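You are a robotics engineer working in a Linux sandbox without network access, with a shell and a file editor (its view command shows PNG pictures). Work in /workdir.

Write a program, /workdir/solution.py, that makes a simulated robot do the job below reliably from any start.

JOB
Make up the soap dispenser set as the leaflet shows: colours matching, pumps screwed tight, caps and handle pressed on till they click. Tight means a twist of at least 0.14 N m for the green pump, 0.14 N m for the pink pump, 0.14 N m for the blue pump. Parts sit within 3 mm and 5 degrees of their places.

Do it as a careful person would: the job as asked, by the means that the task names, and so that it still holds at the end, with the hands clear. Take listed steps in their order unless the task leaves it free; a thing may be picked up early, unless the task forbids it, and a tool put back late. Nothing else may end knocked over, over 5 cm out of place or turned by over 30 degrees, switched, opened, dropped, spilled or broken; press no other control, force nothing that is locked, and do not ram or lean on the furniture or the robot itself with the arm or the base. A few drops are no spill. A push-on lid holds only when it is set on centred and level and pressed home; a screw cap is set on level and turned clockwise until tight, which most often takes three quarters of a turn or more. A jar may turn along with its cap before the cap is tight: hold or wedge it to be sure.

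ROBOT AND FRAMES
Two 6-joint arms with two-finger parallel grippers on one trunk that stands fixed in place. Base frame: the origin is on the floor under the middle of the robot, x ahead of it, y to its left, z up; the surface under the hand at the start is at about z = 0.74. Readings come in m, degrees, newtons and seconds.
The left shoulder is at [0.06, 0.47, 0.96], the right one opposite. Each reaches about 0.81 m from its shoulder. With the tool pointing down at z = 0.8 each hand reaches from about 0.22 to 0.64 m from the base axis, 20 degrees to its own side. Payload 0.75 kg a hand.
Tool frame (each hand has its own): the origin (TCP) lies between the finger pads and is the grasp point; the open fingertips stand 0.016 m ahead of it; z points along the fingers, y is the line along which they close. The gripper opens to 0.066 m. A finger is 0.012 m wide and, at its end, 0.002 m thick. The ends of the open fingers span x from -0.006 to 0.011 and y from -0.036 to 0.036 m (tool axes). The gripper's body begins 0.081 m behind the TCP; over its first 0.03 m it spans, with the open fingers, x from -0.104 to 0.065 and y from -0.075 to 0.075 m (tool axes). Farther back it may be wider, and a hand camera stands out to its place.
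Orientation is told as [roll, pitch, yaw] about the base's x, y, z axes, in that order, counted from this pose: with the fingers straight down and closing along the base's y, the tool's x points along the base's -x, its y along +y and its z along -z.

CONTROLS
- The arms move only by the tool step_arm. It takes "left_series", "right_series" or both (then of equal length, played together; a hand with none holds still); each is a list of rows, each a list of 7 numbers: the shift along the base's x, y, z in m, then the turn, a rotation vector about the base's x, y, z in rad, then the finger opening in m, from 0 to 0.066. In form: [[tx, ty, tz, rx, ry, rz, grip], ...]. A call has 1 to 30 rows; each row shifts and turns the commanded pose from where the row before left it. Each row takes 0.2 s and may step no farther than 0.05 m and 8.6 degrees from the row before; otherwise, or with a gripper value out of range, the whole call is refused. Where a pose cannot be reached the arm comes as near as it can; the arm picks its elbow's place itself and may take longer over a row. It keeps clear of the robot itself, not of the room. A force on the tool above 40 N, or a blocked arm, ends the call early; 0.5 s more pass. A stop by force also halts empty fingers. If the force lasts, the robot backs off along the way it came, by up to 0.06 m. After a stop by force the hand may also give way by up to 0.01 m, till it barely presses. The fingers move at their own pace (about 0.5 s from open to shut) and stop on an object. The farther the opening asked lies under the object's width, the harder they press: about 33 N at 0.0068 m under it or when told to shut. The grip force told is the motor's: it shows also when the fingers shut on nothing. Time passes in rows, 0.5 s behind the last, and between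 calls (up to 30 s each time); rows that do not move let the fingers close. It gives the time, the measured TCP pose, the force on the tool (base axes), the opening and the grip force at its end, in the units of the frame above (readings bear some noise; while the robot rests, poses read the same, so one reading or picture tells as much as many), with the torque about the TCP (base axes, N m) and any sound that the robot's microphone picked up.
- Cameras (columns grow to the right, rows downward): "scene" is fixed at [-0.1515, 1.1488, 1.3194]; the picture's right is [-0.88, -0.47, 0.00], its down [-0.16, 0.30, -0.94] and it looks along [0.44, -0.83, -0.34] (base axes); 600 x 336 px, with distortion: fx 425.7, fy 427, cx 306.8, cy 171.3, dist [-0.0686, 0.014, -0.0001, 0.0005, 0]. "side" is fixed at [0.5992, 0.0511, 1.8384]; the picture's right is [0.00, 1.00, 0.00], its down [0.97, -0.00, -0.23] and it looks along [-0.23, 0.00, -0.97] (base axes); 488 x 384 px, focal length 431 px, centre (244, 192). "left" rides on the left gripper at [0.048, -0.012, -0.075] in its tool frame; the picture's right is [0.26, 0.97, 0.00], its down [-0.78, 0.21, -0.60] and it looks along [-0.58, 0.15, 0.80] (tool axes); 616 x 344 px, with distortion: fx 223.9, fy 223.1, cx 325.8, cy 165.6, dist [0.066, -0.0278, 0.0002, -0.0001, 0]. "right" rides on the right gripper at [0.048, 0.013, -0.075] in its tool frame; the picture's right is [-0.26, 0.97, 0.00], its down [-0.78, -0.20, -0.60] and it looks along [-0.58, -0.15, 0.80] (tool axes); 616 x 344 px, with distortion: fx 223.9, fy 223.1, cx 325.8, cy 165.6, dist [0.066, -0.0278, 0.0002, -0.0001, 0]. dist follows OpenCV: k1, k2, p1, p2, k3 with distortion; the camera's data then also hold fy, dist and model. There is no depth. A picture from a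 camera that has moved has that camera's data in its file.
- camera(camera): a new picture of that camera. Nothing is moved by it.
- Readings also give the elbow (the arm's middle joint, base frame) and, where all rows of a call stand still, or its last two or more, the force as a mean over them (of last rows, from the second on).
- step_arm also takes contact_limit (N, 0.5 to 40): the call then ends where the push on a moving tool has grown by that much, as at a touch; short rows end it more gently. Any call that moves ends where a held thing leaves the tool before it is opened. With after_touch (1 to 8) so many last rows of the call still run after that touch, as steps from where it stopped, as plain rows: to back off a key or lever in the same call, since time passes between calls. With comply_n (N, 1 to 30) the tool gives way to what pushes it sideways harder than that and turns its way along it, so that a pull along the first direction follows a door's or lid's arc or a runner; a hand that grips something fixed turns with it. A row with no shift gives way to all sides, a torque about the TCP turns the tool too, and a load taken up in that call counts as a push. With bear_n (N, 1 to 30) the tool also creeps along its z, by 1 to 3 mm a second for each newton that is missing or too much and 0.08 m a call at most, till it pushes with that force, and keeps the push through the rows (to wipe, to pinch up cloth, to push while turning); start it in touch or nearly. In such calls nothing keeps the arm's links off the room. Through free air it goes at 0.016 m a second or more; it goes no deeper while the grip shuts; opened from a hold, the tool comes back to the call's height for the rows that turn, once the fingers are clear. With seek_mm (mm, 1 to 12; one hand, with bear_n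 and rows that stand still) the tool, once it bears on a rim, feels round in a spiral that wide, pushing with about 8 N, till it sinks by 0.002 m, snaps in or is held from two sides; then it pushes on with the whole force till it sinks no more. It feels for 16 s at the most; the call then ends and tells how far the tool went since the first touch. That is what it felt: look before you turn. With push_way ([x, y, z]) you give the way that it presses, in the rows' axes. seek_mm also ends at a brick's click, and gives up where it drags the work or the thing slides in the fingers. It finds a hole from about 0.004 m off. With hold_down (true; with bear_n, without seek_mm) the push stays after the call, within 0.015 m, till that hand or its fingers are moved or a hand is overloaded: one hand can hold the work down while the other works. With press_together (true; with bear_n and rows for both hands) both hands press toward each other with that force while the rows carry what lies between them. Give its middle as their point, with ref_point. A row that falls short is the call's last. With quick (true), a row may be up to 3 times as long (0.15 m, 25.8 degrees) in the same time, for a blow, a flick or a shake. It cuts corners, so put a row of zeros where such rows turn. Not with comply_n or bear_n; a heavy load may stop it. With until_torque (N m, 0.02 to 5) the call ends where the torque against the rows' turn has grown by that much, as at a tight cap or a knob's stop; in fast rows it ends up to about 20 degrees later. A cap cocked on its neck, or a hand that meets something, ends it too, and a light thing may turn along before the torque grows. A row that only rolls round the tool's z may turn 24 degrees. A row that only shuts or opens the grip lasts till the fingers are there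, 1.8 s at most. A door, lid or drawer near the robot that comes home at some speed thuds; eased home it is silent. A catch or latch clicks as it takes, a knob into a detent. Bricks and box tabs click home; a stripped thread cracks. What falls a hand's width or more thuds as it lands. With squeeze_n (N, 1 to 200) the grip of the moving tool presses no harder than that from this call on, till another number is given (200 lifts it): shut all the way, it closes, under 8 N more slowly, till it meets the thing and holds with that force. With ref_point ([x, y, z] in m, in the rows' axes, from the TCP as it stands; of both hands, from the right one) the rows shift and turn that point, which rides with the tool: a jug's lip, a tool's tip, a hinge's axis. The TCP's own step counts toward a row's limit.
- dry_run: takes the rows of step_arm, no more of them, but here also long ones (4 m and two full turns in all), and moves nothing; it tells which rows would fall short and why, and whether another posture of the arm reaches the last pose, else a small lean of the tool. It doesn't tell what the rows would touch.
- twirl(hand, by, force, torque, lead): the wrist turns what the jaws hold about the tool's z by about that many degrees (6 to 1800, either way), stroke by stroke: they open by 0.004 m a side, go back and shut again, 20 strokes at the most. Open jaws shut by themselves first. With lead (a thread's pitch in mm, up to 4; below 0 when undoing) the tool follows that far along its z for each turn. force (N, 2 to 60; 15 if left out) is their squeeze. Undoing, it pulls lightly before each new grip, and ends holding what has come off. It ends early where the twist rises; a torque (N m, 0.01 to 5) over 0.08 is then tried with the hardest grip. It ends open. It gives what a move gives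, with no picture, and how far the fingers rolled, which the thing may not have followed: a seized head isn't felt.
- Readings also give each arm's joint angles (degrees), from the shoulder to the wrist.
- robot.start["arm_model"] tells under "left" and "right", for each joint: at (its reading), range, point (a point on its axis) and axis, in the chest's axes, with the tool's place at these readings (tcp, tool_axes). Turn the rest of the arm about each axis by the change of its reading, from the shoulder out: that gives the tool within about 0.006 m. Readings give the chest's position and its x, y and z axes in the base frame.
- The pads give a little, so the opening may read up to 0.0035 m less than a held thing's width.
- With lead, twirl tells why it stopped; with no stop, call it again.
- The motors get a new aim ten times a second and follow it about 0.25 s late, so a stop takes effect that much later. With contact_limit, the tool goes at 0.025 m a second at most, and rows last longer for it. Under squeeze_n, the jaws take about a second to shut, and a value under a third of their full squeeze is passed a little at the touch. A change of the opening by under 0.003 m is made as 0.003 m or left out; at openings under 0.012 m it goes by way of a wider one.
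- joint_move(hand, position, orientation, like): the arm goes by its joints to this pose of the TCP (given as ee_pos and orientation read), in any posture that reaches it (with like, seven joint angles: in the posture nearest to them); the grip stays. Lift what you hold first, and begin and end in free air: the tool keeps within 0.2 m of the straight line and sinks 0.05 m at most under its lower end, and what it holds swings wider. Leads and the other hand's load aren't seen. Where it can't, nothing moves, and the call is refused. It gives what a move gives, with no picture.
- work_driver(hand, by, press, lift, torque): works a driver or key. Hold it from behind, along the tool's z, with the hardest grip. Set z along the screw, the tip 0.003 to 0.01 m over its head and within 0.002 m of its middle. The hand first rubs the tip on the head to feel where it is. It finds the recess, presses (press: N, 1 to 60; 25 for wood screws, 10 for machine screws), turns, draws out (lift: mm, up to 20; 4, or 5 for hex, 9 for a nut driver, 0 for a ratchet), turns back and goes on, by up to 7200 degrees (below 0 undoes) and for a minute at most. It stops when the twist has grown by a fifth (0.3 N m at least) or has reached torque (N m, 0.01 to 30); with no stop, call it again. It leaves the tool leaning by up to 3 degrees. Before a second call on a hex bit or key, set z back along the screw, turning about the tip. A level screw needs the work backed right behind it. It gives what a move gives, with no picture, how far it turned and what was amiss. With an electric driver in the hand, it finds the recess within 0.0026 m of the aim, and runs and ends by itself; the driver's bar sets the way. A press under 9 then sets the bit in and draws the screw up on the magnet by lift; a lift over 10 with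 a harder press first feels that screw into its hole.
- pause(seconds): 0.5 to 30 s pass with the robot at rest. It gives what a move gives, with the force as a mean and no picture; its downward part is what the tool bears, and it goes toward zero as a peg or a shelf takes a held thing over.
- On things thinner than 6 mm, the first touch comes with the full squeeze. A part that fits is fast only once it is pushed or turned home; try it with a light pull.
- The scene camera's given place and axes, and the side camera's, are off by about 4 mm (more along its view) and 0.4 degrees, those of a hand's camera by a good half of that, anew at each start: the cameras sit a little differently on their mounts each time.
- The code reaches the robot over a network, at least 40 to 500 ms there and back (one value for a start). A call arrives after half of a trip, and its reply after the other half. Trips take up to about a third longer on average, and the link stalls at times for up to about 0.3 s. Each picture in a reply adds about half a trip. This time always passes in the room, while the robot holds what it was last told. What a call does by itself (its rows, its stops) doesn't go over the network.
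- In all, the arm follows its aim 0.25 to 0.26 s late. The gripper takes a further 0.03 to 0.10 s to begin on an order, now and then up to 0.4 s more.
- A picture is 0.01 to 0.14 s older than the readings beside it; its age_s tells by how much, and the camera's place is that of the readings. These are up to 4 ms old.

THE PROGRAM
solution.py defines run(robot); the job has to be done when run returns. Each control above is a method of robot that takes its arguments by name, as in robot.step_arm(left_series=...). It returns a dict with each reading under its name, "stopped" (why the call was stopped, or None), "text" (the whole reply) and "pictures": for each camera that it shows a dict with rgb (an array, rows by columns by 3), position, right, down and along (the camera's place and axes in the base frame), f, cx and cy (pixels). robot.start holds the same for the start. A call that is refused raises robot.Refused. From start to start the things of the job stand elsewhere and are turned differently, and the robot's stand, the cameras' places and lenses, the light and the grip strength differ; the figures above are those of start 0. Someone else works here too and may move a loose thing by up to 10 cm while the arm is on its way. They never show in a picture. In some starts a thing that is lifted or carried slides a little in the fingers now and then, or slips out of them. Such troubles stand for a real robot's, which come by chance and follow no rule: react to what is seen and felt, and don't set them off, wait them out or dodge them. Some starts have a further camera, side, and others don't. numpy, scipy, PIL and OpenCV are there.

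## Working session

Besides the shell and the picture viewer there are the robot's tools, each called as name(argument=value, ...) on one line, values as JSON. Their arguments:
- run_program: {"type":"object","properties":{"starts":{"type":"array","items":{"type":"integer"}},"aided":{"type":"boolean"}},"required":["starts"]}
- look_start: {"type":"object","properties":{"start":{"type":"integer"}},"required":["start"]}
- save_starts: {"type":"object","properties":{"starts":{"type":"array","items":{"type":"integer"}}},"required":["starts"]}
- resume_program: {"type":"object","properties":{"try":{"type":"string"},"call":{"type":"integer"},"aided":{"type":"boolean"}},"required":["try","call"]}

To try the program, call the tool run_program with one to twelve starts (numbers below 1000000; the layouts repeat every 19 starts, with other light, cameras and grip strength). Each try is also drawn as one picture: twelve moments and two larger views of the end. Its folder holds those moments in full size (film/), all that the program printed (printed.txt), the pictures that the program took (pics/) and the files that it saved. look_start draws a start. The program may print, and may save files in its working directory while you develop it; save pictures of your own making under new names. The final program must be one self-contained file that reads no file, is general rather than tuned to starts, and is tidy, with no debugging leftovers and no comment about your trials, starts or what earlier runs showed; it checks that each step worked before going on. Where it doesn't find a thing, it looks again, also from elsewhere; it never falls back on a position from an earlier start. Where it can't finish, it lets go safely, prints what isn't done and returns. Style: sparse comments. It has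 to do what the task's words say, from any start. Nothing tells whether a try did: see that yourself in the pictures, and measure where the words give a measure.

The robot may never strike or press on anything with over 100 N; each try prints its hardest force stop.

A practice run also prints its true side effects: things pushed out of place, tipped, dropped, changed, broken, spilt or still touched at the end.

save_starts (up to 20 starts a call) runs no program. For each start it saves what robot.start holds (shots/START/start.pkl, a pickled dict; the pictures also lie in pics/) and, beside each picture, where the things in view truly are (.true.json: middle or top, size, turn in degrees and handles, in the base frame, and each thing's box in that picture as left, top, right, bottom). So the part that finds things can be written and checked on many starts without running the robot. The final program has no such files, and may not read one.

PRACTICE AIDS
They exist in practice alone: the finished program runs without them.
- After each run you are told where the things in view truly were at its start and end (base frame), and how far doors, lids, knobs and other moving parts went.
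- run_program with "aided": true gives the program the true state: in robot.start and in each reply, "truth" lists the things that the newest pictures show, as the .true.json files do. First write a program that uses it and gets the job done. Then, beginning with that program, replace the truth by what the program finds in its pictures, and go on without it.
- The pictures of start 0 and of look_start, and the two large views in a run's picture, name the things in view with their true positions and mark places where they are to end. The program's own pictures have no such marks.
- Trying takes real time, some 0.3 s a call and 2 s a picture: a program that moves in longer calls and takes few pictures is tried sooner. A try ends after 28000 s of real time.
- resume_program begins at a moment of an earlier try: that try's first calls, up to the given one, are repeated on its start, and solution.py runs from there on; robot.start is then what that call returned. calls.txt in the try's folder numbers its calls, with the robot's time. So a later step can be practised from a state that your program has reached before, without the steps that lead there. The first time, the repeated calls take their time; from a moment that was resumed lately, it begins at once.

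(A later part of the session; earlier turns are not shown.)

```bash
cd /workdir && cat dev/p7_move.py dev/p2_arm.py dev/p8_dbg.py && cat build.sh ks.py ksall.sh
```

```text
# ---------------------------------------------------------------- moving

SURROUND = surround_solids()
SIGHT = unit(np.array([-0.4, 0.0, 1.0]))
PINCH = np.array([0.8, 0.0, 11.0]) * MM
TRANSIT = 0.128  # this high over the board, a hand or its load passes over every loose part


def facing(yaw, tilt=0.0):
    """Tool axes with level jaws. A tilt above zero raises the fingers toward the heading yaw."""
    return about_z(yaw) @ about_y(-tilt) @ DOWN


def drawn_back(T, distance):
    """From where open jaws come to T: from above, or from behind if they are not level."""
    y, z = T[:3, 1], T[:3, 2]
    return pose(distance * (EZ if abs(y[2]) < 0.5 else unit(EZ - y[2] * y - abs(y[2]) * z))) @ T


def eased(count):
    return (1 - np.cos(np.pi * np.arange(1, count + 1) / count)) / 2


class Mover:
    """Collision-free travel and fine positioning."""

    def __init__(self, world):
        self.world, self.random = world, np.random.default_rng(0)

    def other(self, hand):
        return next(other for other in self.world.hands if other is not hand)

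    def nearest(self, point):
        return min(self.world.hands, key=lambda hand: norm(apply(hand.base(), hand.chain.shoulder) - point))

    def held(self, hand):
        return next((thing for thing in self.world.things if thing.parent is hand), None)

    def obstacles(self, hand, ignore=()):
        board = self.world.board
        solids = [(solid, T) for thing, solid, T in self.world.placed() if thing.parent is not hand and thing not in ignore]
        return solids + [(solid, board.place() @ solid.place) for solid in SURROUND if board.known]

    def clearance(self, hand, postures, obstacles, width=None, cargo=None, sinks=(0,)):
        """Least distance for each posture to the obstacles, and to the other arm as lowered by each of sinks."""
        points = finger_points(hand.width if width is None else width)
        points = points if cargo is None else np.vstack([points, cargo])
        balls = np.array([hand.balls(q, points) for q in postures])
        centres, radii = balls[..., :3], balls[..., 3]
        least = np.full(len(postures), 0.1)
        low, high = centres.min((0, 1)), centres.max((0, 1))
        for solid, T in obstacles:
            if norm(np.clip(T[:3, 3], low, high) - T[:3, 3]) < solid.reach + 0.09:
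                least = np.minimum(least, (solid.distance((centres - T[:3, 3]) @ T[:3, :3]) - radii).min(1))
        other = self.other(hand)
        for sink in sinks:
            others = other.balls(other.q, finger_points(other.width)[::3])
            gaps = norm(centres[:, :, None] - others[:, :3] + EZ * sink) - radii[..., None] - others[:, 3]
            least = np.minimum(least, gaps.min((1, 2)) - 0.02)
        return least

    def route(self, hand, goal, wary):
        """Postures to pass through on the way to the goal, or None. The gap kept grows by wary with the way gone."""
        start, obstacles, thing = hand.q, self.obstacles(hand), self.held(hand)
        cargo = apply(inv(hand.place()) @ thing.place(), thing.skin) if thing else finger_points(hand.width)[:1]
        ends = [hand.place_at(q) for q in (start, goal)]
        at_ends = self.clearance(hand, [start, goal], obstacles, cargo=cargo)

        def free(*stations):
            path = np.vstack([np.linspace(a, b, int(self.length(a, b) / 0.015) + 2) for a, b in zip(stations, stations[1:])])
            need = np.min([room - 2 * MM + wary * self.length(path, q) for room, q in zip(at_ends, (start, goal))], 0)
            return (self.clearance(hand, path, obstacles, cargo=cargo) > np.minimum(need, 0.004 + 0.18 * wary)).all()

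        vias = []
        if self.world.board.known and norm((ends[0] - ends[1])[:2, 3]) > 0.04:
            lowest = [apply(T, cargo)[:, 2].min() - self.world.board.place()[2, 3] for T in ends]
            vias = [self.above(hand, T, TRANSIT - low) for T, low in zip(ends, lowest) if low < TRANSIT - 0.01]
            vias = [q for q in vias if q is not None]
        if free(start, *vias, goal):
            return vias + [goal]
        trees = [[[start]], [[goal]]]
        for attempt in range(300):
            end, size = attempt % 2, self.random.uniform(0.2, min(0.4 + attempt / 25, 1.5))
            branch = trees[end][self.random.integers(len(trees[end])) * (attempt > 40)]
            T = hand.place_at(branch[-1])
            ways = np.array([EZ, -T[:3, 2], unit((hand.chain.shoulder - T[:3, 3]) * (1, 1, 0)) / 2])
            shift = 0.2 * self.random.dirichlet((0.7, 0.5, 0.5)) @ ways + self.random.normal(0, 0.035 * size, 3) * (1, 1, 0)
            via = hand.solve(pose(size * shift) @ T, 3 * DEG)
            if via is not None and free(branch[-1], via):
                trees[end].append(branch + [via])
                for far in sorted(trees[1 - end], key=lambda far: self.length(far[-1], via))[:2] + trees[1 - end][2:][-1:]:
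                    if free(via, far[-1]):
                        return (branch + [via] + far[::-1])[::1 - 2 * end][1:]
        return None

    @staticmethod
    def above(hand, T, height):
        """The posture that lifts the tool straight up from T by as much of the height as the arm can."""
        postures = (hand.solve(raised(T, height * share), 6 * DEG * share) for share in (1, 0.75, 0.5, 0.25))
        return next((q for q in postures if q is not None), None)

    @staticmethod
    def within_reach(hand, T):
        """T, with the hand leaning in about its fingertips if the arm would be at full stretch."""
        axis = unit(np.cross(T[:3, 3] - hand.chain.shoulder, EZ))
        for angle in np.arange(40) * 0.5 * DEG:
            leaning = nudge(T @ pose(PINCH), np.r_[0, 0, 0, axis * angle]) @ pose(-PINCH)
            q = hand.solve(leaning)
            if q is not None and q[2] - hand.chain.crook > 20 * DEG:
                return leaning
        return T

    @staticmethod
    def length(a, b):
        return norm((a - b) * (0.5, 0.45, 0.35, 0.3, 0.3, 0.2))

    def travel(self, hand, T, opening=None):
        goal = hand.solve(T)
        stations = None if goal is None else self.route(hand, goal, 0.1) or self.route(hand, goal, 0.02)
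        if stations is None:
            raise Trouble(f"the {hand.side} hand finds no free way")
        path = [hand.q]
        for q in stations:
            if self.length(path[-1], q) > MM:
                path += list(path[-1] + np.outer(eased(int(self.length(path[-1], q) / 0.03) + 2), q - path[-1]))
        if not hand.follow(path[1:], rest=2, opening=opening):
            raise Trouble(f"the {hand.side} hand was stopped on its way")
        dbg('travel', hand.side, len(stations), len(path), T[:3, 3] / MM, between(T, hand.place()) / spread(1, 1))  # DBG

    def line(self, hand, T, step=0.008, touching=False, **options):
        """Straight to T; tells whether the move ran to its end."""
        start = hand.place_at(hand.goal if touching else hand.q)
        twist = between(start, T)
        count = int(max(norm(twist[:3]), norm(twist[3:]) * 0.1) / step) + 1
        path = [hand.solve(nudge(start, twist * share)) for share in np.arange(1, count + 1) / count]
        if any(q is None for q in path) or np.abs(np.diff([hand.q] + path, axis=0)).max() > 40 * DEG:
            raise Trouble(f"out of the {hand.side} hand's reach")
        return hand.follow(path, touching, **options)

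    def correct(self, hand, T, point, tolerance):
        """One step toward T, judged at a point in tool axes. The big joints reverse only if it pays."""
        q, now = hand.q, hand.place()
        weight = np.r_[np.min(tolerance) / tolerance * np.ones(2), 0.8, 0.055, 0.055, 0.08]
        J = weight[:, None] * adjoint(pose(-now[:3, :3] @ point)) @ hand.chain.jacobian(q + hand.belief.x[hand.joint_slots])
        miss, options = weight * between(now @ pose(point), T @ pose(point)), []
        for used in itertools.product((0, 1), repeat=3):
            step = np.linalg.lstsq(J * (used + (1, 1, 1)), miss, rcond=0.01)[0]
            reversing = step * hand.lag < -1e-8
            options.append((norm(np.r_[J @ step - miss, 0.02 * step, reversing[:3] * (0.5 * MM, 1.8 * MM, 1.2 * MM)]), step))
        return hand.follow([q + min(options, key=lambda option: option[0])[1]])

    def settle(self, hand, T, tolerance, point, tries=8):
        """Come down to T in ever smaller steps, till a point in tool axes is within the tolerance in x and y."""
        for _ in range(tries):
            miss = between(hand.place() @ pose(point), T @ pose(point))
            dbg('   settle', (miss / spread(1, 1)).round(1))  # DBG
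            low = -max(np.min(tolerance), MM) < miss[2] < 2.5 * MM
            if low and norm(miss[:2] / tolerance) < 1 and norm(miss[3:]) < 1.5 * DEG:
                return
            if miss[2] < -3 * MM and hand.reading("wrist_force")[2] > 11:
                hand.relax()
                self.line(hand, raised(hand.place(), 0.02))
                raise Trouble(f"something is in the {hand.side} hand's way")
            short = raised(T, 0.25 * max(0, -miss[2] - 3 * MM))
            if norm(miss[:3]) > 15 * MM or norm(miss[3:]) > 4 * DEG:
                self.line(hand, short)
            else:
                self.correct(hand, short, point, tolerance)
        dbg('   settle', (between(hand.place() @ pose(point), T @ pose(point)) / spread(1, 1)).round(1))  # DBG

    def gaze(self, hand, target, distance, yaw, tilt=0.0):
        """The tool pose from which the hand's camera sees the target just beyond the fingertips."""
        axes = facing(yaw, tilt)
        return pose(target - axes @ (hand.mount[:3, 3] + distance * SIGHT), axes)

    def park(self, hand):
        self.travel(hand, pose((0.3, hand.sign * 0.5, 1.1), facing(0)))


class Link:
    """The line to the robot; keeps the newest readings and counts the clicks heard."""

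    def __init__(self, robot):
        self.robot, self.clicks = robot, 0
        self.read = dict(robot.start)
        self.calls = 0  # DBG
        pickle.dump((0, 'start', {}, dict(robot.start)), open('trace.pkl', 'ab'))  # DBG

    def call(self, name, **arguments):
        try:
            reply = getattr(self.robot, name)(**arguments)
        except self.robot.Refused as refusal:
            raise Trouble(f"{name} was refused: {refusal}")
        self.read.update(reply)
        self.clicks += any(word in str(reply.get("heard")) for word in ("snap", "click"))
        self.calls += 1  # DBG
        extra = [l for l in reply['text'].split('\n') if not l.startswith(('time', 'left_', 'right_', 'chest', 'left j', 'right j', 'taken', 'stops so')) and 'torque grew' not in l]  # DBG
        self.__dict__.setdefault('tr', {}).update({t['name']: t for t in reply.get('truth') or []} if name == 'camera' else {})  # DBG
        if extra: dbg('   !', self.calls, extra)  # DBG
        pickle.dump((self.calls, name, arguments, reply), open('trace.pkl', 'ab'))  # DBG
        return reply


class Arm:
    """Moves one arm through joint angles, leading each joint by its friction lag and its sag."""

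    def __init__(self, link, side):
        self.link, self.side = link, side
        chest = pose(link.read["chest position"], np.array(link.read["chest axes"]).T)
        self.chain = Chain(link.read["arm_model"][side], chest)
        self.opening = OPEN
        self.lag, self.load, self.moved = np.zeros(6), np.zeros(6), np.ones(6)
        self.goal = self.q

    def reading(self, name):
        return np.array(self.link.read[f"{self.side}_{name}"], float)

    @property
    def width(self):
        return float(self.reading("width"))

    @property
    def q(self):
        q = self.reading("joint angles")[JOINTS] * DEG
        if self.side == "left":
            q[[0, 3, 5]] *= -1
        J = self.chain.jacobian(q)[:3]
        miss = self.reading("ee_pos") - self.chain.forward(q)[:3, 3]
        return q + J.T @ np.linalg.solve(J @ J.T + 1e-3 * np.eye(3), miss)

    def aim(self, q):
        return self.chain.forward(q + self.lag + self.load - SAG_RATE * self.chain.gravity(q))

    def follow(self, path, touching=False, force=(0, 0, 0), rest=1, opening=None, **options):
        """Go through the path while the push rises or falls to force; then rest, and set the opening.

        In free air the path starts from the readings, which takes out the last miss. In touch it
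        starts from the last goal, so that a blocked hand does not press ever harder."""
        q = self.goal if touching else self.q
        self.lag -= (1 - 0.6 * self.moved) * (q - self.goal)
        aims, self.moved = [self.aim(q)], np.zeros(6)
        for index, target in enumerate(path):
            share = np.clip((target - q) / (0.1 * DEG), -1, 1)
            friction = LAG + LAG_RATE * np.abs(self.chain.gravity(target))
            self.lag += share ** 2 * (np.sign(share) * friction - self.lag)
            self.moved += share ** 2 * (1 - self.moved)
            self.load += (np.asarray(force) @ self.chain.jacobian(target)[:3] / STIFFNESS - self.load) / (len(path) - index)
            aims.append(self.aim(target))
            q = target
        self.goal, rows = q, []
        for A, B in zip(aims, aims[1:]):
            step = between(A, B)
            size = max(norm(step[:3]) / 0.049, norm(step[3:]) / (8.5 * DEG))
            parts = int(size / 3 if options.get("quick") else size) + 1
            rows += [[*map(float, step / parts), float(self.opening)]] * parts
        self.opening = opening or self.opening
        rows += [[0.0] * 6 + [float(self.opening)]] * rest
        for first in range(0, len(rows), 30):
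            if self.link.call("step_arm", **{f"{self.side}_series": rows[first:first + 30]}, **options)["stopped"]:
                self.goal, self.lag, self.load = self.q, np.zeros(6), np.zeros(6)
                return False
        return True

    def spin(self, angle, step, touching=False, **options):
        """Turn the last joint alone; angles above zero run clockwise as seen from above."""
        start = self.goal if touching else self.q
        path = np.linspace(start, start + np.eye(6)[5] * angle, int(abs(angle) / step) + 2)[1:]
        return self.follow(path, touching, quick=bool(step > 8 * DEG), **options)

    def rub(self, point, shift, radius):
        """Work a point in tool axes along a star, mostly from the wrist; the star's middle lies shift from the goal."""
        J = adjoint(pose(-self.chain.forward(self.goal)[:3, :3] @ point)) @ self.chain.jacobian(self.goal)
        middle = self.goal + np.linalg.lstsq(J * spread(1, 0.01)[:, None] / MM, np.r_[shift, 0, 0, 0], rcond=0.02)[0]
        shares = np.square([1, 0.3, 0.5, 2, 2, 0])[:, None] * J[:3].T
        stroke = radius * shares @ np.linalg.inv(J[:3] @ shares + np.diag([1e-3, 1e-3, 0.03])) + DRAG * (J[:3] / STIFFNESS).T
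        tips = [self.goal] + [middle + stroke @ about_z(k * 157.5 * DEG)[:, 0] for k in range(9)] + [middle]
        self.follow(np.vstack([np.linspace(a, b, 3)[1:] for a, b in zip(tips, tips[1:])]), True)

    def push(self, newtons):
        self.follow([self.q] * 3, force=-EZ * newtons)

    def relax(self):
        self.follow([self.q] * 2, True)

    def grip(self, opening):
        self.opening = float(np.clip(opening, 0, OPEN))
        self.link.call("step_arm", **{f"{self.side}_series": [[0.0] * 6 + [self.opening]] * 3})
def dbg_fit(world, shots, seen):  # DBG
    n = world.link.calls  # DBG
    dbg('fit', n, [s.hand.side[0] for s in shots], ' '.join(f"{''.join(w[:2] for w in t.name.split()) if t.colour in COLOURS else t.name[:4]}:{b}/{a}" for t, (a, b) in seen.items() if a > 4))  # DBG
    for i, s in enumerate(shots):  # DBG
        v, cam = s.view, s.camera  # DBG
        e = Edges(v, cam, world.placed(s.postures)); e.measure(v, cam, 3)  # DBG
        im = cv2.resize(np.clip(v.raw[:, :, ::-1] * 120 / np.percentile(v.raw, 80), 0, 255).astype(np.uint8), None, fx=2, fy=2, interpolation=cv2.INTER_CUBIC)  # DBG
        for u, f, d in zip(v.project(cam, e.point) * 2 + .5, e.found, e.shift / e.per_pixel):  # DBG
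            cv2.circle(im, (int(round(u[0])), int(round(u[1]))), 1, (0, 0, 255) if not f else (0, 255, 255) if abs(d) < 1.2 else (255, 0, 255), -1)  # DBG
        os.makedirs('ov', exist_ok=True); cv2.imwrite(f'ov/{s.number:04d}{s.hand.side[0]}.jpg', im, [1, 88])  # DBG
def dbg_truth(world, *things):  # DBG
    tr = world.link.__dict__.setdefault('tr', {})  # DBG
    if 'bottle carrier' not in tr: return  # DBG
    o = world.link.__dict__.setdefault('origin', np.r_[tr['bottle carrier']['centre'][:2], .749] + [.006, 0, 0])  # DBG
    for t in things:  # DBG
        u = tr.get({'ticket': 'price ticket', 'handle': 'carrying handle', 'carrier': 'bottle carrier'}.get(t.name, t.name))  # DBG
        if u and t.known:  # DBG
            T = inv(world.board.place()) @ t.place(); c = apply(T, np.array({'bottle': (0, 0, 53), 'cap': (0, 0, 18.5), 'pump': (0, 0, -14), 'ticket': (0, 0, 21), 'handle': (0, 0, 94.5), 'carrier': (-6, 0, 17)}[t.kind]) * MM)  # DBG
            dbg('  truth', t.name, 'true', (u['centre'] - o) / MM, 'tilt', u.get('tilt'), 'yaw', u.get('yaw'), 'est-true', ((c - u['centre'] + o) / MM).round(1), 'lean %.1f' % (lean(T) / DEG))  # DBG
def dbg_save(job, name):  # DBG
    import types  # DBG
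    link = job.world.link; robot, link.robot = link.robot, None  # DBG
    class Pk(pickle.Pickler):  # DBG
        def persistent_id(self, o): return o.__name__ if isinstance(o, type) and globals().get(o.__name__) is o and o.__name__ != 'Rotation' else None  # DBG
    link.read.pop('pictures', None); Pk(open(f'ck_{link.calls}.pkl', 'wb')).dump(job); link.robot = robot  # DBG
    dbg('CHECKPOINT', name, link.calls, 'time', link.read['time'], time.strftime('%H:%M:%S'))  # DBG
def dbg_load(robot, path):  # DBG
    class Un(pickle.Unpickler):  # DBG
        def persistent_load(self, n): return globals()[n]  # DBG
    job = Un(open('/workdir/runs/' + path, 'rb')).load(); job.world.link.robot = robot  # DBG
    return job  # DBG
def dbg_rel(world, pump):  # DBG
    t = {t['name']: t for t in world.link.read.get('truth') or []}; p, b = t.get(pump.name), t.get(pump.colour + ' bottle')  # DBG
    return f"[rel {(p['yaw'] - b['yaw']) % 360:.0f} dz {(p['centre'][2] - b['centre'][2]) / MM:.0f} label {(b['yaw'] + 270) % 360 - 180:.0f} tilt {b.get('tilt')} nozzle err {wrap(heading(pump.place()) - (p['yaw'] + 90) * DEG) / DEG:.0f}]" if p and b else ''  # DBG
#!/bin/bash
# build.sh [extra file]: lib.py = dev/p*.py ; solution.py = lib.py + extra
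cd /workdir; cat dev/p[0-9]*.py > lib.py; cat lib.py $1 > solution.py
# kinematic dry run of the whole job: ks.py starts...
import os; os.environ['DBGLOG']='/tmp/ks%d.txt'%os.getpid()
import inspect, sys, json, time, pickle
import lib
from lib import *
LOG=[]
lib.dbg=lambda *a: LOG.append(' '.join(map(str,a)))
lib.dbg_truth=lambda *a: None
lib.dbg_rel=lambda *a: ''
class FLink:
    def __init__(s,st): s.read=dict(st); s.clicks=0; s.calls=0; s.rows=0; s.pics=0
realq=Arm.q.fget
Arm.q=property(lambda s: s.__dict__.setdefault('_q',None) if s.__dict__.get('_q') is not None else realq(s))
Arm.width=property(lambda s: s.__dict__.get('_w',OPEN))
def follow(s,path,touching=False,force=(0,0,0),rest=1,opening=None,**o):
    path=list(path) or [s.q]
    job=s.link.job; th=job.held(s)
    if s.opening>0: s._w=s.opening
    if job.world.board.known:
        fine=np.vstack([np.linspace(a,b,3)[1:] for a,b in zip([s.q]+list(path),path)])
        ign=[job.cur]+[sys._getframe(k).f_locals.get('thing') for k in (1,2,3,4) if k<len(inspect.stack(0))]
        c=job.clearance(s,fine,job.obstacles(s,ign)).min()
        if c<1*MM:
            who=[t.name for t in job.world.things if t.known and t is not job.cur and job.clearance(s,fine,[(so,T) for tt,so,T in job.world.placed() if tt is t],sinks=()).min()<1*MM]
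            who+=[s.side[0]]+[sys._getframe(k).f_code.co_name for k in (1,2)]
            job.near[(job.cur.name,tuple(who))]=min(job.near.get((job.cur.name,tuple(who)),9),round(c/MM,1))
    if opening: s.opening=s._w=opening
    s._q=np.array(path[-1]); s.goal=s._q; s.link.calls+=1; s.link.rows+=len(path)+rest
    s.link.read['stopped']='torque' if 'until_torque' in o else None
    if force[2]<-8 and job.cur.kind in('cap','handle'): s.link.clicks+=1
    return True
Arm.follow=follow
def grip(s,o):
    s.opening=o; j=s.link.job; s.link.calls+=1; s.link.rows+=3
    s._w=o if o>0 else sys._getframe(1).f_locals.get('thick',BOSS+MM)-MM
Arm.grip=grip
class Seen(dict):
    def __missing__(s,k): return (50,50)
def look(s,*h): s.world.link.pics+=len(h); return Seen()
Finder.look=look
World.shoot=lambda *a:None
def bf(s,t,sh,starts,*a): t.put(t.parent,starts[0],np.zeros(6)); return Seen()
World.best_fit=bf
_ft=Job.fit_ticket
def ft(s,t):
    _ft(s,t); h=s.nearest(t.place()[:3,3])
    for p in POKES: s.poke_ticket(h,*p); s.see_ticket(h,t)
Job.fit_ticket=ft
def face(s,h,p):
    for side in (h.sign,-h.sign):
        T = pose(p.place()[:3, 3] + EZ * 0.07, facing(-side*45*DEG)) @ pose(EX * 0.06 - PINCH)
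        s.visit(h, s.within_reach(h, T), OPEN)
    s.visit(h, s.over_boss(h, p, -STROKE/2, 0.042), 0.05); s.turn_pump(h,p,-STROKE/2,3,0); s.leave_boss(h,.044)
    s.visit(h, s.within_reach(h, T), OPEN)
Job.face_label=face
def setup(S,seed=0):
    st=pickle.load(open(f'shots/{S}/start.pkl','rb')); link=FLink(st); w=World(link); job=Job(w); link.job=job; job.cur=w.board; job.near={}
    tr={}
    for c,s in itertools.product(('left','right','scene','side'),(S%19,S%19+19)):
        tr.update({t['name']:t for t in json.load(open(f'shots/{s}/pics/000_{c}.true.json'))['things']})
    for h in w.hands: job.park(h)
    rng=np.random.default_rng(S+seed); w.belief.x[:36]=rng.normal(0,1,36)*np.sqrt(np.diag(w.belief.P)[:36])
    o=np.r_[tr['bottle carrier']['centre'][:2],.749]+[.006,0,0]; z=np.zeros(6)
    w.board.put(None,pose(o),z); w.carrier.put(w.board,pose(),z)
    w.ticket.put(w.board,pose(np.r_[TICKET_STAND,0]*MM),z); w.handle.put(w.board,pose(np.r_[HANDLE_STAND,0]*MM),z)
    for t in w.things[4:]:
        u=tr[t.name]; c=np.array(u['centre'])-o
        if u['tilt']>45: T=pose(c)@turn(EZ,(u['yaw']+float(os.environ.get('LY',0)))*DEG)@turn(EY,90*DEG)@pose(-EZ*.053)
        else: T=pose((c[0],c[1],RACK_TOP*MM*(t.kind=='pump')))
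        t.put(w.board,T,z)
    return w,job
if __name__=='__main__':
  for S in map(int,sys.argv[1:]):
    LOG.clear(); t0=time.process_time(); w,job=setup(S)
    steps=([(job.fit_bottle,b) for b in w.bottles.values()]+[(job.fit_pump,p) for p in w.pumps.values()]+[(job.fit_cap,c) for c in w.caps.values()]+[(job.fit_ticket,w.ticket),(job.fit_handle,w.handle)])
    out=[]
    for f,t in steps:
        job.cur=t; n=len(LOG)
        try: job.persist(f,t)
        except Trouble as e:
            out.append(f'FAIL {t.name} {e}'); t.put(*w.seat(t),np.zeros(6))
        pl=[l.split() for l in LOG[n:] if l.startswith('plan')]; tb={l.split(' ',2)[2] for l in LOG[n:] if l.startswith('TROUBLE')}
        if pl:
            p=pl[-1]; i=p.index('tilt'); out.append(f"{t.kind[0]}:{p[i-2]}{p[i-1][0]}{p[i+1]}"+(f'x{len(pl)}' if len(pl)>1 else '')+(str(tb) if tb else ''))
    print(S,w.board.place()[:2,3],' '.join(out),'| calls',w.link.calls,'rows',w.link.rows,'pics',w.link.pics,'cpu %.0f'%(time.process_time()-t0),job.near or '',flush=True)
    open(f'/tmp/ks_{S}.txt','w').write('\n'.join(LOG))
#!/bin/bash
cd /workdir; ./build.sh; export OMP_NUM_THREADS=1 OPENBLAS_NUM_THREADS=1
timeout 560 python3 ks.py 0 1 2 3 4 5 6 7 8 9 > /tmp/a.txt 2>&1 &
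timeout 560 python3 ks.py 10 11 12 13 14 15 16 17 18 > /tmp/b.txt 2>&1; wait; cat /tmp/a.txt /tmp/b.txt | sed 's/np.float64//g'
```

```bash
cd /workdir && cat dev/p1_kin.py dev/p3_shape.py dev/p4_parts.py
```

```text
"""Makes up the soap dispenser set: bottles, pumps, caps, price ticket, handle."""
import itertools
from collections import namedtuple
from contextlib import suppress

import cv2
import numpy as np
from scipy.spatial.transform import Rotation
import pickle, time, os, sys  # DBG
np.set_printoptions(linewidth=200, suppress=True, precision=2)  # DBG
def dbg(*a): print(*a, file=open(os.environ.get('DBGLOG', 'log.txt'), 'a'))  # DBG

MM = 1e-3
DEG = np.pi / 180
EX, EY, EZ = np.eye(3)
OPEN = 0.066


class Trouble(Exception):
    """A step did not work out."""


# ---------------------------------------------------------------- poses

def rot(vector):
    return cv2.Rodrigues(np.asarray(vector, float))[0]


def rotvec(matrix):
    return Rotation.from_matrix(matrix[:3, :3]).as_rotvec()


def pose(position=(0, 0, 0), axes=None):
    T = np.eye(4)
    T[:3, 3] = position
    if axes is not None:
        T[:3, :3] = axes
    return T


def turn(axis, angle):
    return pose(axes=rot(np.asarray(axis) * angle))


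def inv(T):
    return pose(-T[:3, :3].T @ T[:3, 3], T[:3, :3].T)


def apply(T, points):
    return np.asarray(points) @ T[:3, :3].T + T[:3, 3]


def nudge(T, twist):
    """Shift a pose and turn it about its own origin, both in the outer axes."""
    return pose(T[:3, 3] + twist[:3], rot(twist[3:]) @ T[:3, :3])


def between(A, B):
    """The twist that nudges A onto B."""
    return np.r_[B[:3, 3] - A[:3, 3], rotvec(B[:3, :3] @ A[:3, :3].T)]


def small(twist):
    return pose(twist[:3], rot(twist[3:]))


def adjoint(T):
    """Carries a twist in the axes of T over to the base frame and its origin."""
    A = np.kron(np.eye(2), T[:3, :3])
    A[:3, 3:] = np.cross(T[:3, 3], T[:3, :3].T).T
    return A


def spread(shift, angle):
    """Standard deviations of a twist from millimetres and degrees."""
    return np.r_[np.ones(3) * shift * MM, np.ones(3) * angle * DEG]


def raised(T, height):
    return pose(EZ * height) @ T


def norm(v):
    return np.linalg.norm(v, axis=-1)


def unit(v):
    return v / np.maximum(norm(v), 1e-12)[..., None]


def wrap(angle):
    return (angle + np.pi) % (2 * np.pi) - np.pi


def heading(T):
    return np.arctan2(T[1, 0] - T[0, 1], T[0, 0] + T[1, 1])


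def lean(T):
    return np.arccos(np.clip(T[2, 2], -1, 1))


# ---------------------------------------------------------------- arms

DOWN = np.diag([-1.0, 1.0, -1.0])
JOINTS = [0, 1, 3, 4, 5, 6]
# How far each joint trails its aim by friction, and sags; the rates are per N m of gravity torque.
LAG = np.array([0.26, 0.1, 0.2, 0.1, 0.08, 0.24]) * DEG
LAG_RATE = np.array([0, 0.105, 0.07, 0, 0, 0]) * DEG
SAG_RATE = np.array([0, 0.2, 0.13, 0.7, 1.0, 0]) * DEG
STIFFNESS = np.array([50.0, 265.0, 227.0, 45.0, 40.0, 10.0])
DRAG = 0.7  # newtons that it takes to slide a lightly pressed part


def about_y(a):
    c, s = np.cos(a), np.sin(a)
    return np.array([[c, 0, s], [0, 1.0, 0], [-s, 0, c]])


def about_z(a):
    c, s = np.cos(a), np.sin(a)
    return np.array([[c, -s, 0], [s, c, 0], [0, 0, 1.0]])


class Chain:
    """Kinematics of one arm: waist, shoulder, elbow and a three-axis wrist."""

    def __init__(self, model, chest):
        points = apply(chest, model["point"])
        self.shoulder = points[1]
        self.upper = norm(points[3] - points[1])
        self.fore = norm(points[5] - points[3])
        self.hand = norm(apply(chest, model["tcp"]) - points[5])
        rise = points[3] - points[1]
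        outward = unit((points[5] - points[1])[:2])
        self.crook = np.arctan2(rise[:2] @ outward, rise[2]) - model["at"][1] * DEG
        self.low, self.high = np.array(model["range"])[JOINTS].T * DEG

    def frames(self, q):
        A = about_z(q[0])
        B = A @ about_y(q[1] + q[2])
        C = B @ about_z(q[3])
        R = C @ about_y(q[4]) @ about_z(q[5])
        elbow = self.shoulder + A @ about_y(q[1] + self.crook)[:, 2] * self.upper
        wrist = elbow + B[:, 2] * self.fore
        axes = np.array([A[:, 2], A[:, 1], A[:, 1], B[:, 2], C[:, 1], R[:, 2]])
        return pose(wrist + R[:, 2] * self.hand, R), elbow, wrist, axes

    def forward(self, q):
        return self.frames(q)[0]

    def jacobian(self, q):
        T, elbow, wrist, axes = self.frames(q)
        pivots = np.array([self.shoulder, self.shoulder, elbow, wrist, wrist, wrist])
        return np.vstack([np.cross(axes, T[:3, 3] - pivots).T, axes.T])

    def gravity(self, q):
        T, elbow, wrist, axes = self.frames(q)
        pivots = np.array([self.shoulder, self.shoulder, elbow, wrist, wrist, wrist])
        weights = [((self.shoulder + elbow) / 2, 7.8, 2), ((elbow + wrist) / 2, 7.4, 4), (wrist + 0.08 * T[:3, 2], 6.9, 6)]
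        return sum((np.cross(point - pivots, -EZ * newtons) * axes).sum(1) * (np.arange(6) < joints)
                   for point, newtons, joints in weights)

    def inverse(self, T, margin=0.0):
        """Joint angles for a tool pose, or None where it is out of reach."""
        w = T[:3, 3] - T[:3, 2] * self.hand - self.shoulder
        c = (w @ w - self.upper ** 2 - self.fore ** 2) / (2 * self.upper * self.fore)
        if abs(c) > 0.995:
            return None
        bend = np.arccos(c)
        slope = np.arctan2(np.hypot(w[0], w[1]), w[2])
        slope -= np.arctan2(self.fore * np.sin(bend), self.upper + self.fore * c)
        waist = np.arctan2(w[1], w[0])
        M = (about_z(waist) @ about_y(slope + bend)).T @ T[:3, :3]
        q = np.array([waist, slope - self.crook, bend + self.crook, np.arctan2(M[1, 2], M[0, 2]),
                      np.arccos(np.clip(M[2, 2], -1, 1)), np.arctan2(M[2, 1], -M[2, 0])])
        if (q < self.low + margin).any() or (q > self.high - margin).any():
            return None
        return q


# ---------------------------------------------------------------- shapes (sizes given in mm)

class Box:
    def __init__(self, stuff, x, y, z, traced=True):
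        self.stuff, self.traced = stuff, traced
        low, high = np.sort(np.array([x, y, z], float)).T * MM
        self.place, self.half = pose((low + high) / 2), (high - low) / 2
        self.reach = norm(self.half)

    def hit(self, eye, rays):
        rays = np.where(np.abs(rays) < 1e-9, 1e-9, rays)
        a, b = (-self.half - eye) / rays, (self.half - eye) / rays
        enter, leave = np.minimum(a, b).max(1), np.maximum(a, b).min(1)
        return np.where((enter <= leave) & (enter > 0), enter, np.inf)

    def distance(self, points):
        d = np.abs(points) - self.half
        return norm(np.maximum(d, 0)) + np.minimum(d.max(-1), 0)

    def skin(self):
        return np.stack(np.meshgrid(*[(-1, 0, 1)] * 3), -1).reshape(-1, 3) * self.half

    def outline(self, eye, step):
        """Points and tangents of the silhouette as seen from eye."""
        points, tangents = [np.zeros((0, 3))], [np.zeros((0, 3))]
        for k in range(3):
            i, j = (k + 1) % 3, (k + 2) % 3
            count = int(2 * self.half[k] / step)
            for si, sj in ((1, 1), (1, -1), (-1, 1), (-1, -1)):
                if count and (si * eye[i] > self.half[i]) != (sj * eye[j] > self.half[j]):
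                    p = np.zeros((count, 3))
                    p[:, i], p[:, j] = si, sj
                    p[:, k] = (2 * np.arange(count) + 1) / count - 1
                    points.append(p * self.half)
                    tangents.append(np.tile(np.eye(3)[k], (count, 1)))
        return np.vstack(points), np.vstack(tangents)


class Cone:
    """A cylinder or a cut cone between two points; a bare number is a height on the z axis."""

    def __init__(self, stuff, a, b, radius, end_radius=None, traced=True):
        self.stuff, self.traced = stuff, traced
        a, b = (np.array([0, 0, p] if np.isscalar(p) else p, float) * MM for p in (a, b))
        z = unit(b - a)
        y = unit(np.cross(z, EX))
        self.place = pose((a + b) / 2, np.array([np.cross(y, z), y, z]).T)
        self.half = norm(b - a) / 2
        end_radius = radius if end_radius is None else end_radius
        self.radius = (radius + end_radius) / 2 * MM
        self.taper = (end_radius - radius) * MM / (2 * self.half)
        self.reach = np.hypot(self.half, max(radius, end_radius) * MM)

    def hit(self, eye, rays):
        r, k = self.radius + self.taper * eye[2], self.taper
        dz = np.where(np.abs(rays[:, 2]) < 1e-9, 1e-9, rays[:, 2])
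        a = rays[:, 0] ** 2 + rays[:, 1] ** 2 - (k * dz) ** 2 + 1e-12
        b = rays[:, :2] @ eye[:2] - r * k * dz
        root = b * b - a * (eye[:2] @ eye[:2] - r * r)
        t = (-b - np.sqrt(np.maximum(root, 0))) / a
        best = np.where((root > 0) & (t > 0) & (np.abs(eye[2] + t * dz) <= self.half), t, np.inf)
        end = np.sign(eye[2]) * self.half
        t = (end - eye[2]) / dz
        inside = norm(eye[:2] + t[:, None] * rays[:, :2]) <= self.radius + k * end
        return np.minimum(best, np.where(inside & (t > 0), t, np.inf))

    def distance(self, points):
        z = points[..., 2]
        side = norm(points[..., :2]) - self.radius - self.taper * np.clip(z, -self.half, self.half)
        end = np.abs(z) - self.half
        return np.hypot(np.maximum(side, 0), np.maximum(end, 0)) + np.minimum(np.maximum(side, end), 0)

    def skin(self):
        z, angle = np.meshgrid(np.linspace(-self.half, self.half, int(self.half / 0.012) + 2),
                               np.linspace(0, 2 * np.pi, 8 if self.radius > 7 * MM else 3, endpoint=False))
        r = self.radius + self.taper * z
        return np.stack([r * np.cos(angle), r * np.sin(angle), z], -1).reshape(-1, 3)

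    def outline(self, eye, step):
        points, tangents = [np.zeros((0, 3))], [np.zeros((0, 3))]
        off, level = norm(eye[:2]), self.radius + self.taper * eye[2]
        count = int(2 * self.half / step + 0.5)
        if count and off > abs(level):
            z = ((2 * np.arange(count) + 1) / count - 1) * self.half
            for sign in (1, -1):
                angle = np.arctan2(eye[1], eye[0]) + sign * np.arccos(level / off)
                out = np.array([np.cos(angle), np.sin(angle), 0])
                points.append(np.outer(self.radius + self.taper * z, out) + np.outer(z, EZ))
                tangents.append(np.tile(EZ + self.taper * out, (count, 1)))
        for sign in (1, -1):
            r = self.radius + sign * self.taper * self.half
            angle = np.linspace(0, 2 * np.pi, int(2 * np.pi * r / step) + 3, endpoint=False)
            out = np.c_[np.cos(angle), np.sin(angle), 0 * angle]
            out = out[(out @ eye > level) != (sign * eye[2] > self.half)]
            points.append(out * r + EZ * sign * self.half)
            tangents.append(np.cross(EZ, out))
        return np.vstack(points), np.vstack(tangents)


# ---------------------------------------------------------------- the set
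# The board's frame lies on its surface under the carrier's middle hole, x away from the pocket.

COLOURS = ("green", "pink", "blue")
ROUND = ("bottle", "pump", "cap")
HOLE_Y = {"green": 58.0, "pink": 0.0, "blue": -58.0}
LEG_Y, ROD = 98.0, 6.0
RACK_X, RACK_Y, RACK_TOP = 110.0, (-200.0, -275.0, -350.0), 88.0
TICKET_STAND, HANDLE_STAND = (150.0, 20.0), (145.0, 270.0)
FLOOR, PUMP_SEAT, COLLAR, THREAD = 6 * MM, 92.7 * MM, 16.8 * MM, 5.5 * MM
SLOT_X, SLOT_DEPTH, HOLE_DEPTH = -37.8 * MM, 14 * MM, 28 * MM


def board_solids():
    solids = [Box("board", (-105, 255), (-450, 450), (-9, 0)),
              Box("wood", (80, 140), (-390, -160), (80, RACK_TOP)),
              Box("wood", (80, 140), (-390, -380), (0, 80)),
              Box("wood", (80, 140), (-170, -160), (0, 80))]
    (tx, ty), (hx, hy) = TICKET_STAND, HANDLE_STAND
    for s in (1, -1):
        solids += [Box("wood", (tx + s * 2, tx + s * 9.5), (ty - 25, ty + 25), (0, 8)),
                   Box("wood", (hx - 13.3, hx + 13.3), (hy + s * (LEG_Y - 13.3), hy + s * (LEG_Y + 13.3)), (0, 30))]
    return solids


def surround_solids():
    """The table, and the room behind the board that the leaflet takes."""
    return [Box("none", (-300, 700), (-900, 900), (-60, -9))] + [
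        Box("none", (x, 600), (-380, 380), (0, z)) for x, z in ((280, 50), (315, 110), (355, 180), (400, 280))]


def carrier_solids():
    solids = [Box("wood", (-44.8, 32.8), (-107.7, 107.7), (0.5, 6)),
              Box("wood", (-32.8, 32.8), (-90.8, 90.8), (6, 34)),
              Box("wood", (-42.5, -32), (-38, 38), (6, 20))]
    solids += [Cone("hole", (0, y, 33.9), (0, y, 34.05), 25.4) for y in HOLE_Y.values()]
    return solids + [Box("wood", (-7.1, 7.1), (s * 90, s * 105), (6, 34)) for s in (1, -1)]


def bottle_solids(colour):
    return [Cone(colour, 0.5, 3, 23, 24.7), Cone(colour, 3, 85, 24.7), Cone(colour, 85, 90, 24.7, 22.7),
            Cone(colour, 90, 93, 22.7, 17), Cone(colour, 93, 106, 16.8), Cone("hole", 105.9, 106.05, 14)]


def pump_solids(colour):
    """The origin is in the middle of the collar's lower rim; the nozzle points along -x."""
    return [Cone(colour, 0, 16.8, 20.3), Cone(colour, 16.8, 24, 16, 15.4), Cone("white", 24, 40, 6),
            Cone("white", 40, 49.5, 10.5), Box("white", (-14.5, -8), (-4.5, 4.5), (42, 48.5), traced=False),
            Cone("grey", -16, 0, 11, traced=False), Cone("grey", -30, -16, 3, 11, traced=False),
            Cone("grey", -77, -30, 2.5, traced=False)]


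def cap_solids(colour):
    return [Cone(colour, 0.3, 34.2, 17.8), Cone(colour, 34.2, 37, 17.8, 15), Cone("hole", 0.25, 0.4, 16.2)]


def ticket_solids():
    return [Box("ticket", (-1.5, 1.5), (-34.8, 34.8), (0.3, 42))]


def handle_solids():
    solids = [Cone("wood", (0, -44, 180.5), (0, 44, 180.5), 8.8)]
    for s in (1, -1):
        solids += [Cone("steel", (0, s * 44, 180.5), (0, s * 86, 180.5), 3),
                   Cone("steel", (0, s * 86, 180.5), (0, s * LEG_Y, 167), 4, traced=False),
                   Cone("steel", (0, s * LEG_Y, 0), (0, s * LEG_Y, 167), 3)]
    return solids


def resting(height, tilt, headings):
    return pose(EZ * height * MM, about_y(tilt * DEG)), np.array(headings) * DEG


# The ways in which a part can rest on a flat surface, with the headings at which each is looked for.
RESTS = {"bottle": [resting(25, 90, range(0, 360, 15)), resting(0, 0, [0])],
         "cap": [resting(18, 90, range(0, 360, 30)), resting(0, 0, [0]), resting(37, 180, [0])],
         "pump": [resting(20.3, 90, range(0, 360, 15)), resting(19.8, 77, range(0, 360, 15))],
         "handle": [resting(3, 88.2, range(0, 360, 6))],
         "carrier": [resting(0, 0, range(-42, 43, 6))],
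         "ticket": []}

# One finger in tool axes, y counted from the pad: three convex pieces, and three straight edges.
FINGER = [np.array(piece) * MM for piece in (
    [(8, -0.3, 15), (-0.6, -0.3, 15), (8.3, 1.7, 17.3), (-0.6, 1.7, 17), (-24.3, 6.1, -51), (-26, 7, -62),
     (-26, 27, -62), (18.4, 21.4, -31), (18.4, 4, -31), (15, 27, -62)],
    [(15 + 11.5 * np.cos(a), y, -50 + 12 * np.sin(a)) for a in np.linspace(-1.5, 1.5, 7) for y in (6, 16.5, 27)],
    [(x, y, z) for x in (-24, 18.5) for y in (7, 27) for z in (-57, -76)])]
FINGER_EDGES = [((8.02, -0.26, 14.87), (-0.57, -0.34, 14.81), np.linspace(0.25, 0.75, 4)),
                ((-0.57, -0.34, 14.81), (-24.22, 6.09, -51.29), np.linspace(0.05, 0.85, 24)),
                ((8.32, 1.61, 17.31), (18.42, 21.39, -31.38), np.linspace(0.05, 0.7, 16))]
# The gripper's body, its cameras and the wrist as balls: x, y, z, radius.
PALM = np.array([(x, y, -76, 4) for x in (-18, 18) for y in range(-72, 73, 12)] + [(0, y, -96, 23) for y in range(-54, 55, 18)]
                + [(46, y, -92, 22) for y in (-16, 16)] + [(x, y, -116, 24) for x in (-84, -52) for y in (-10, 10)]
                + [(0, 0, z, 46) for z in (-135, -170, -205)]) * MM
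PLINTH = Box("none", (-500, 150), (-700, 700), (0, 860), traced=False)


def finger_pieces(width):
    return [(piece + EY * width / 2) * (1, side, 1) for piece in FINGER for side in (1, -1)]


def finger_points(width):
    """Points along the fingers' long edges, their backs and their knuckles."""
    edges = [np.linspace(FINGER[0][i], FINGER[0][j], 7) for i, j in ((0, 8), (1, 4), (2, 7), (3, 6))]
    points = np.vstack(edges + [(edges[2] + edges[3]) / 2, FINGER[1][2:9:3], FINGER[1][9:]])
    return np.vstack([(points + EY * width / 2) * (1, side, 1) for side in (1, -1)])
```

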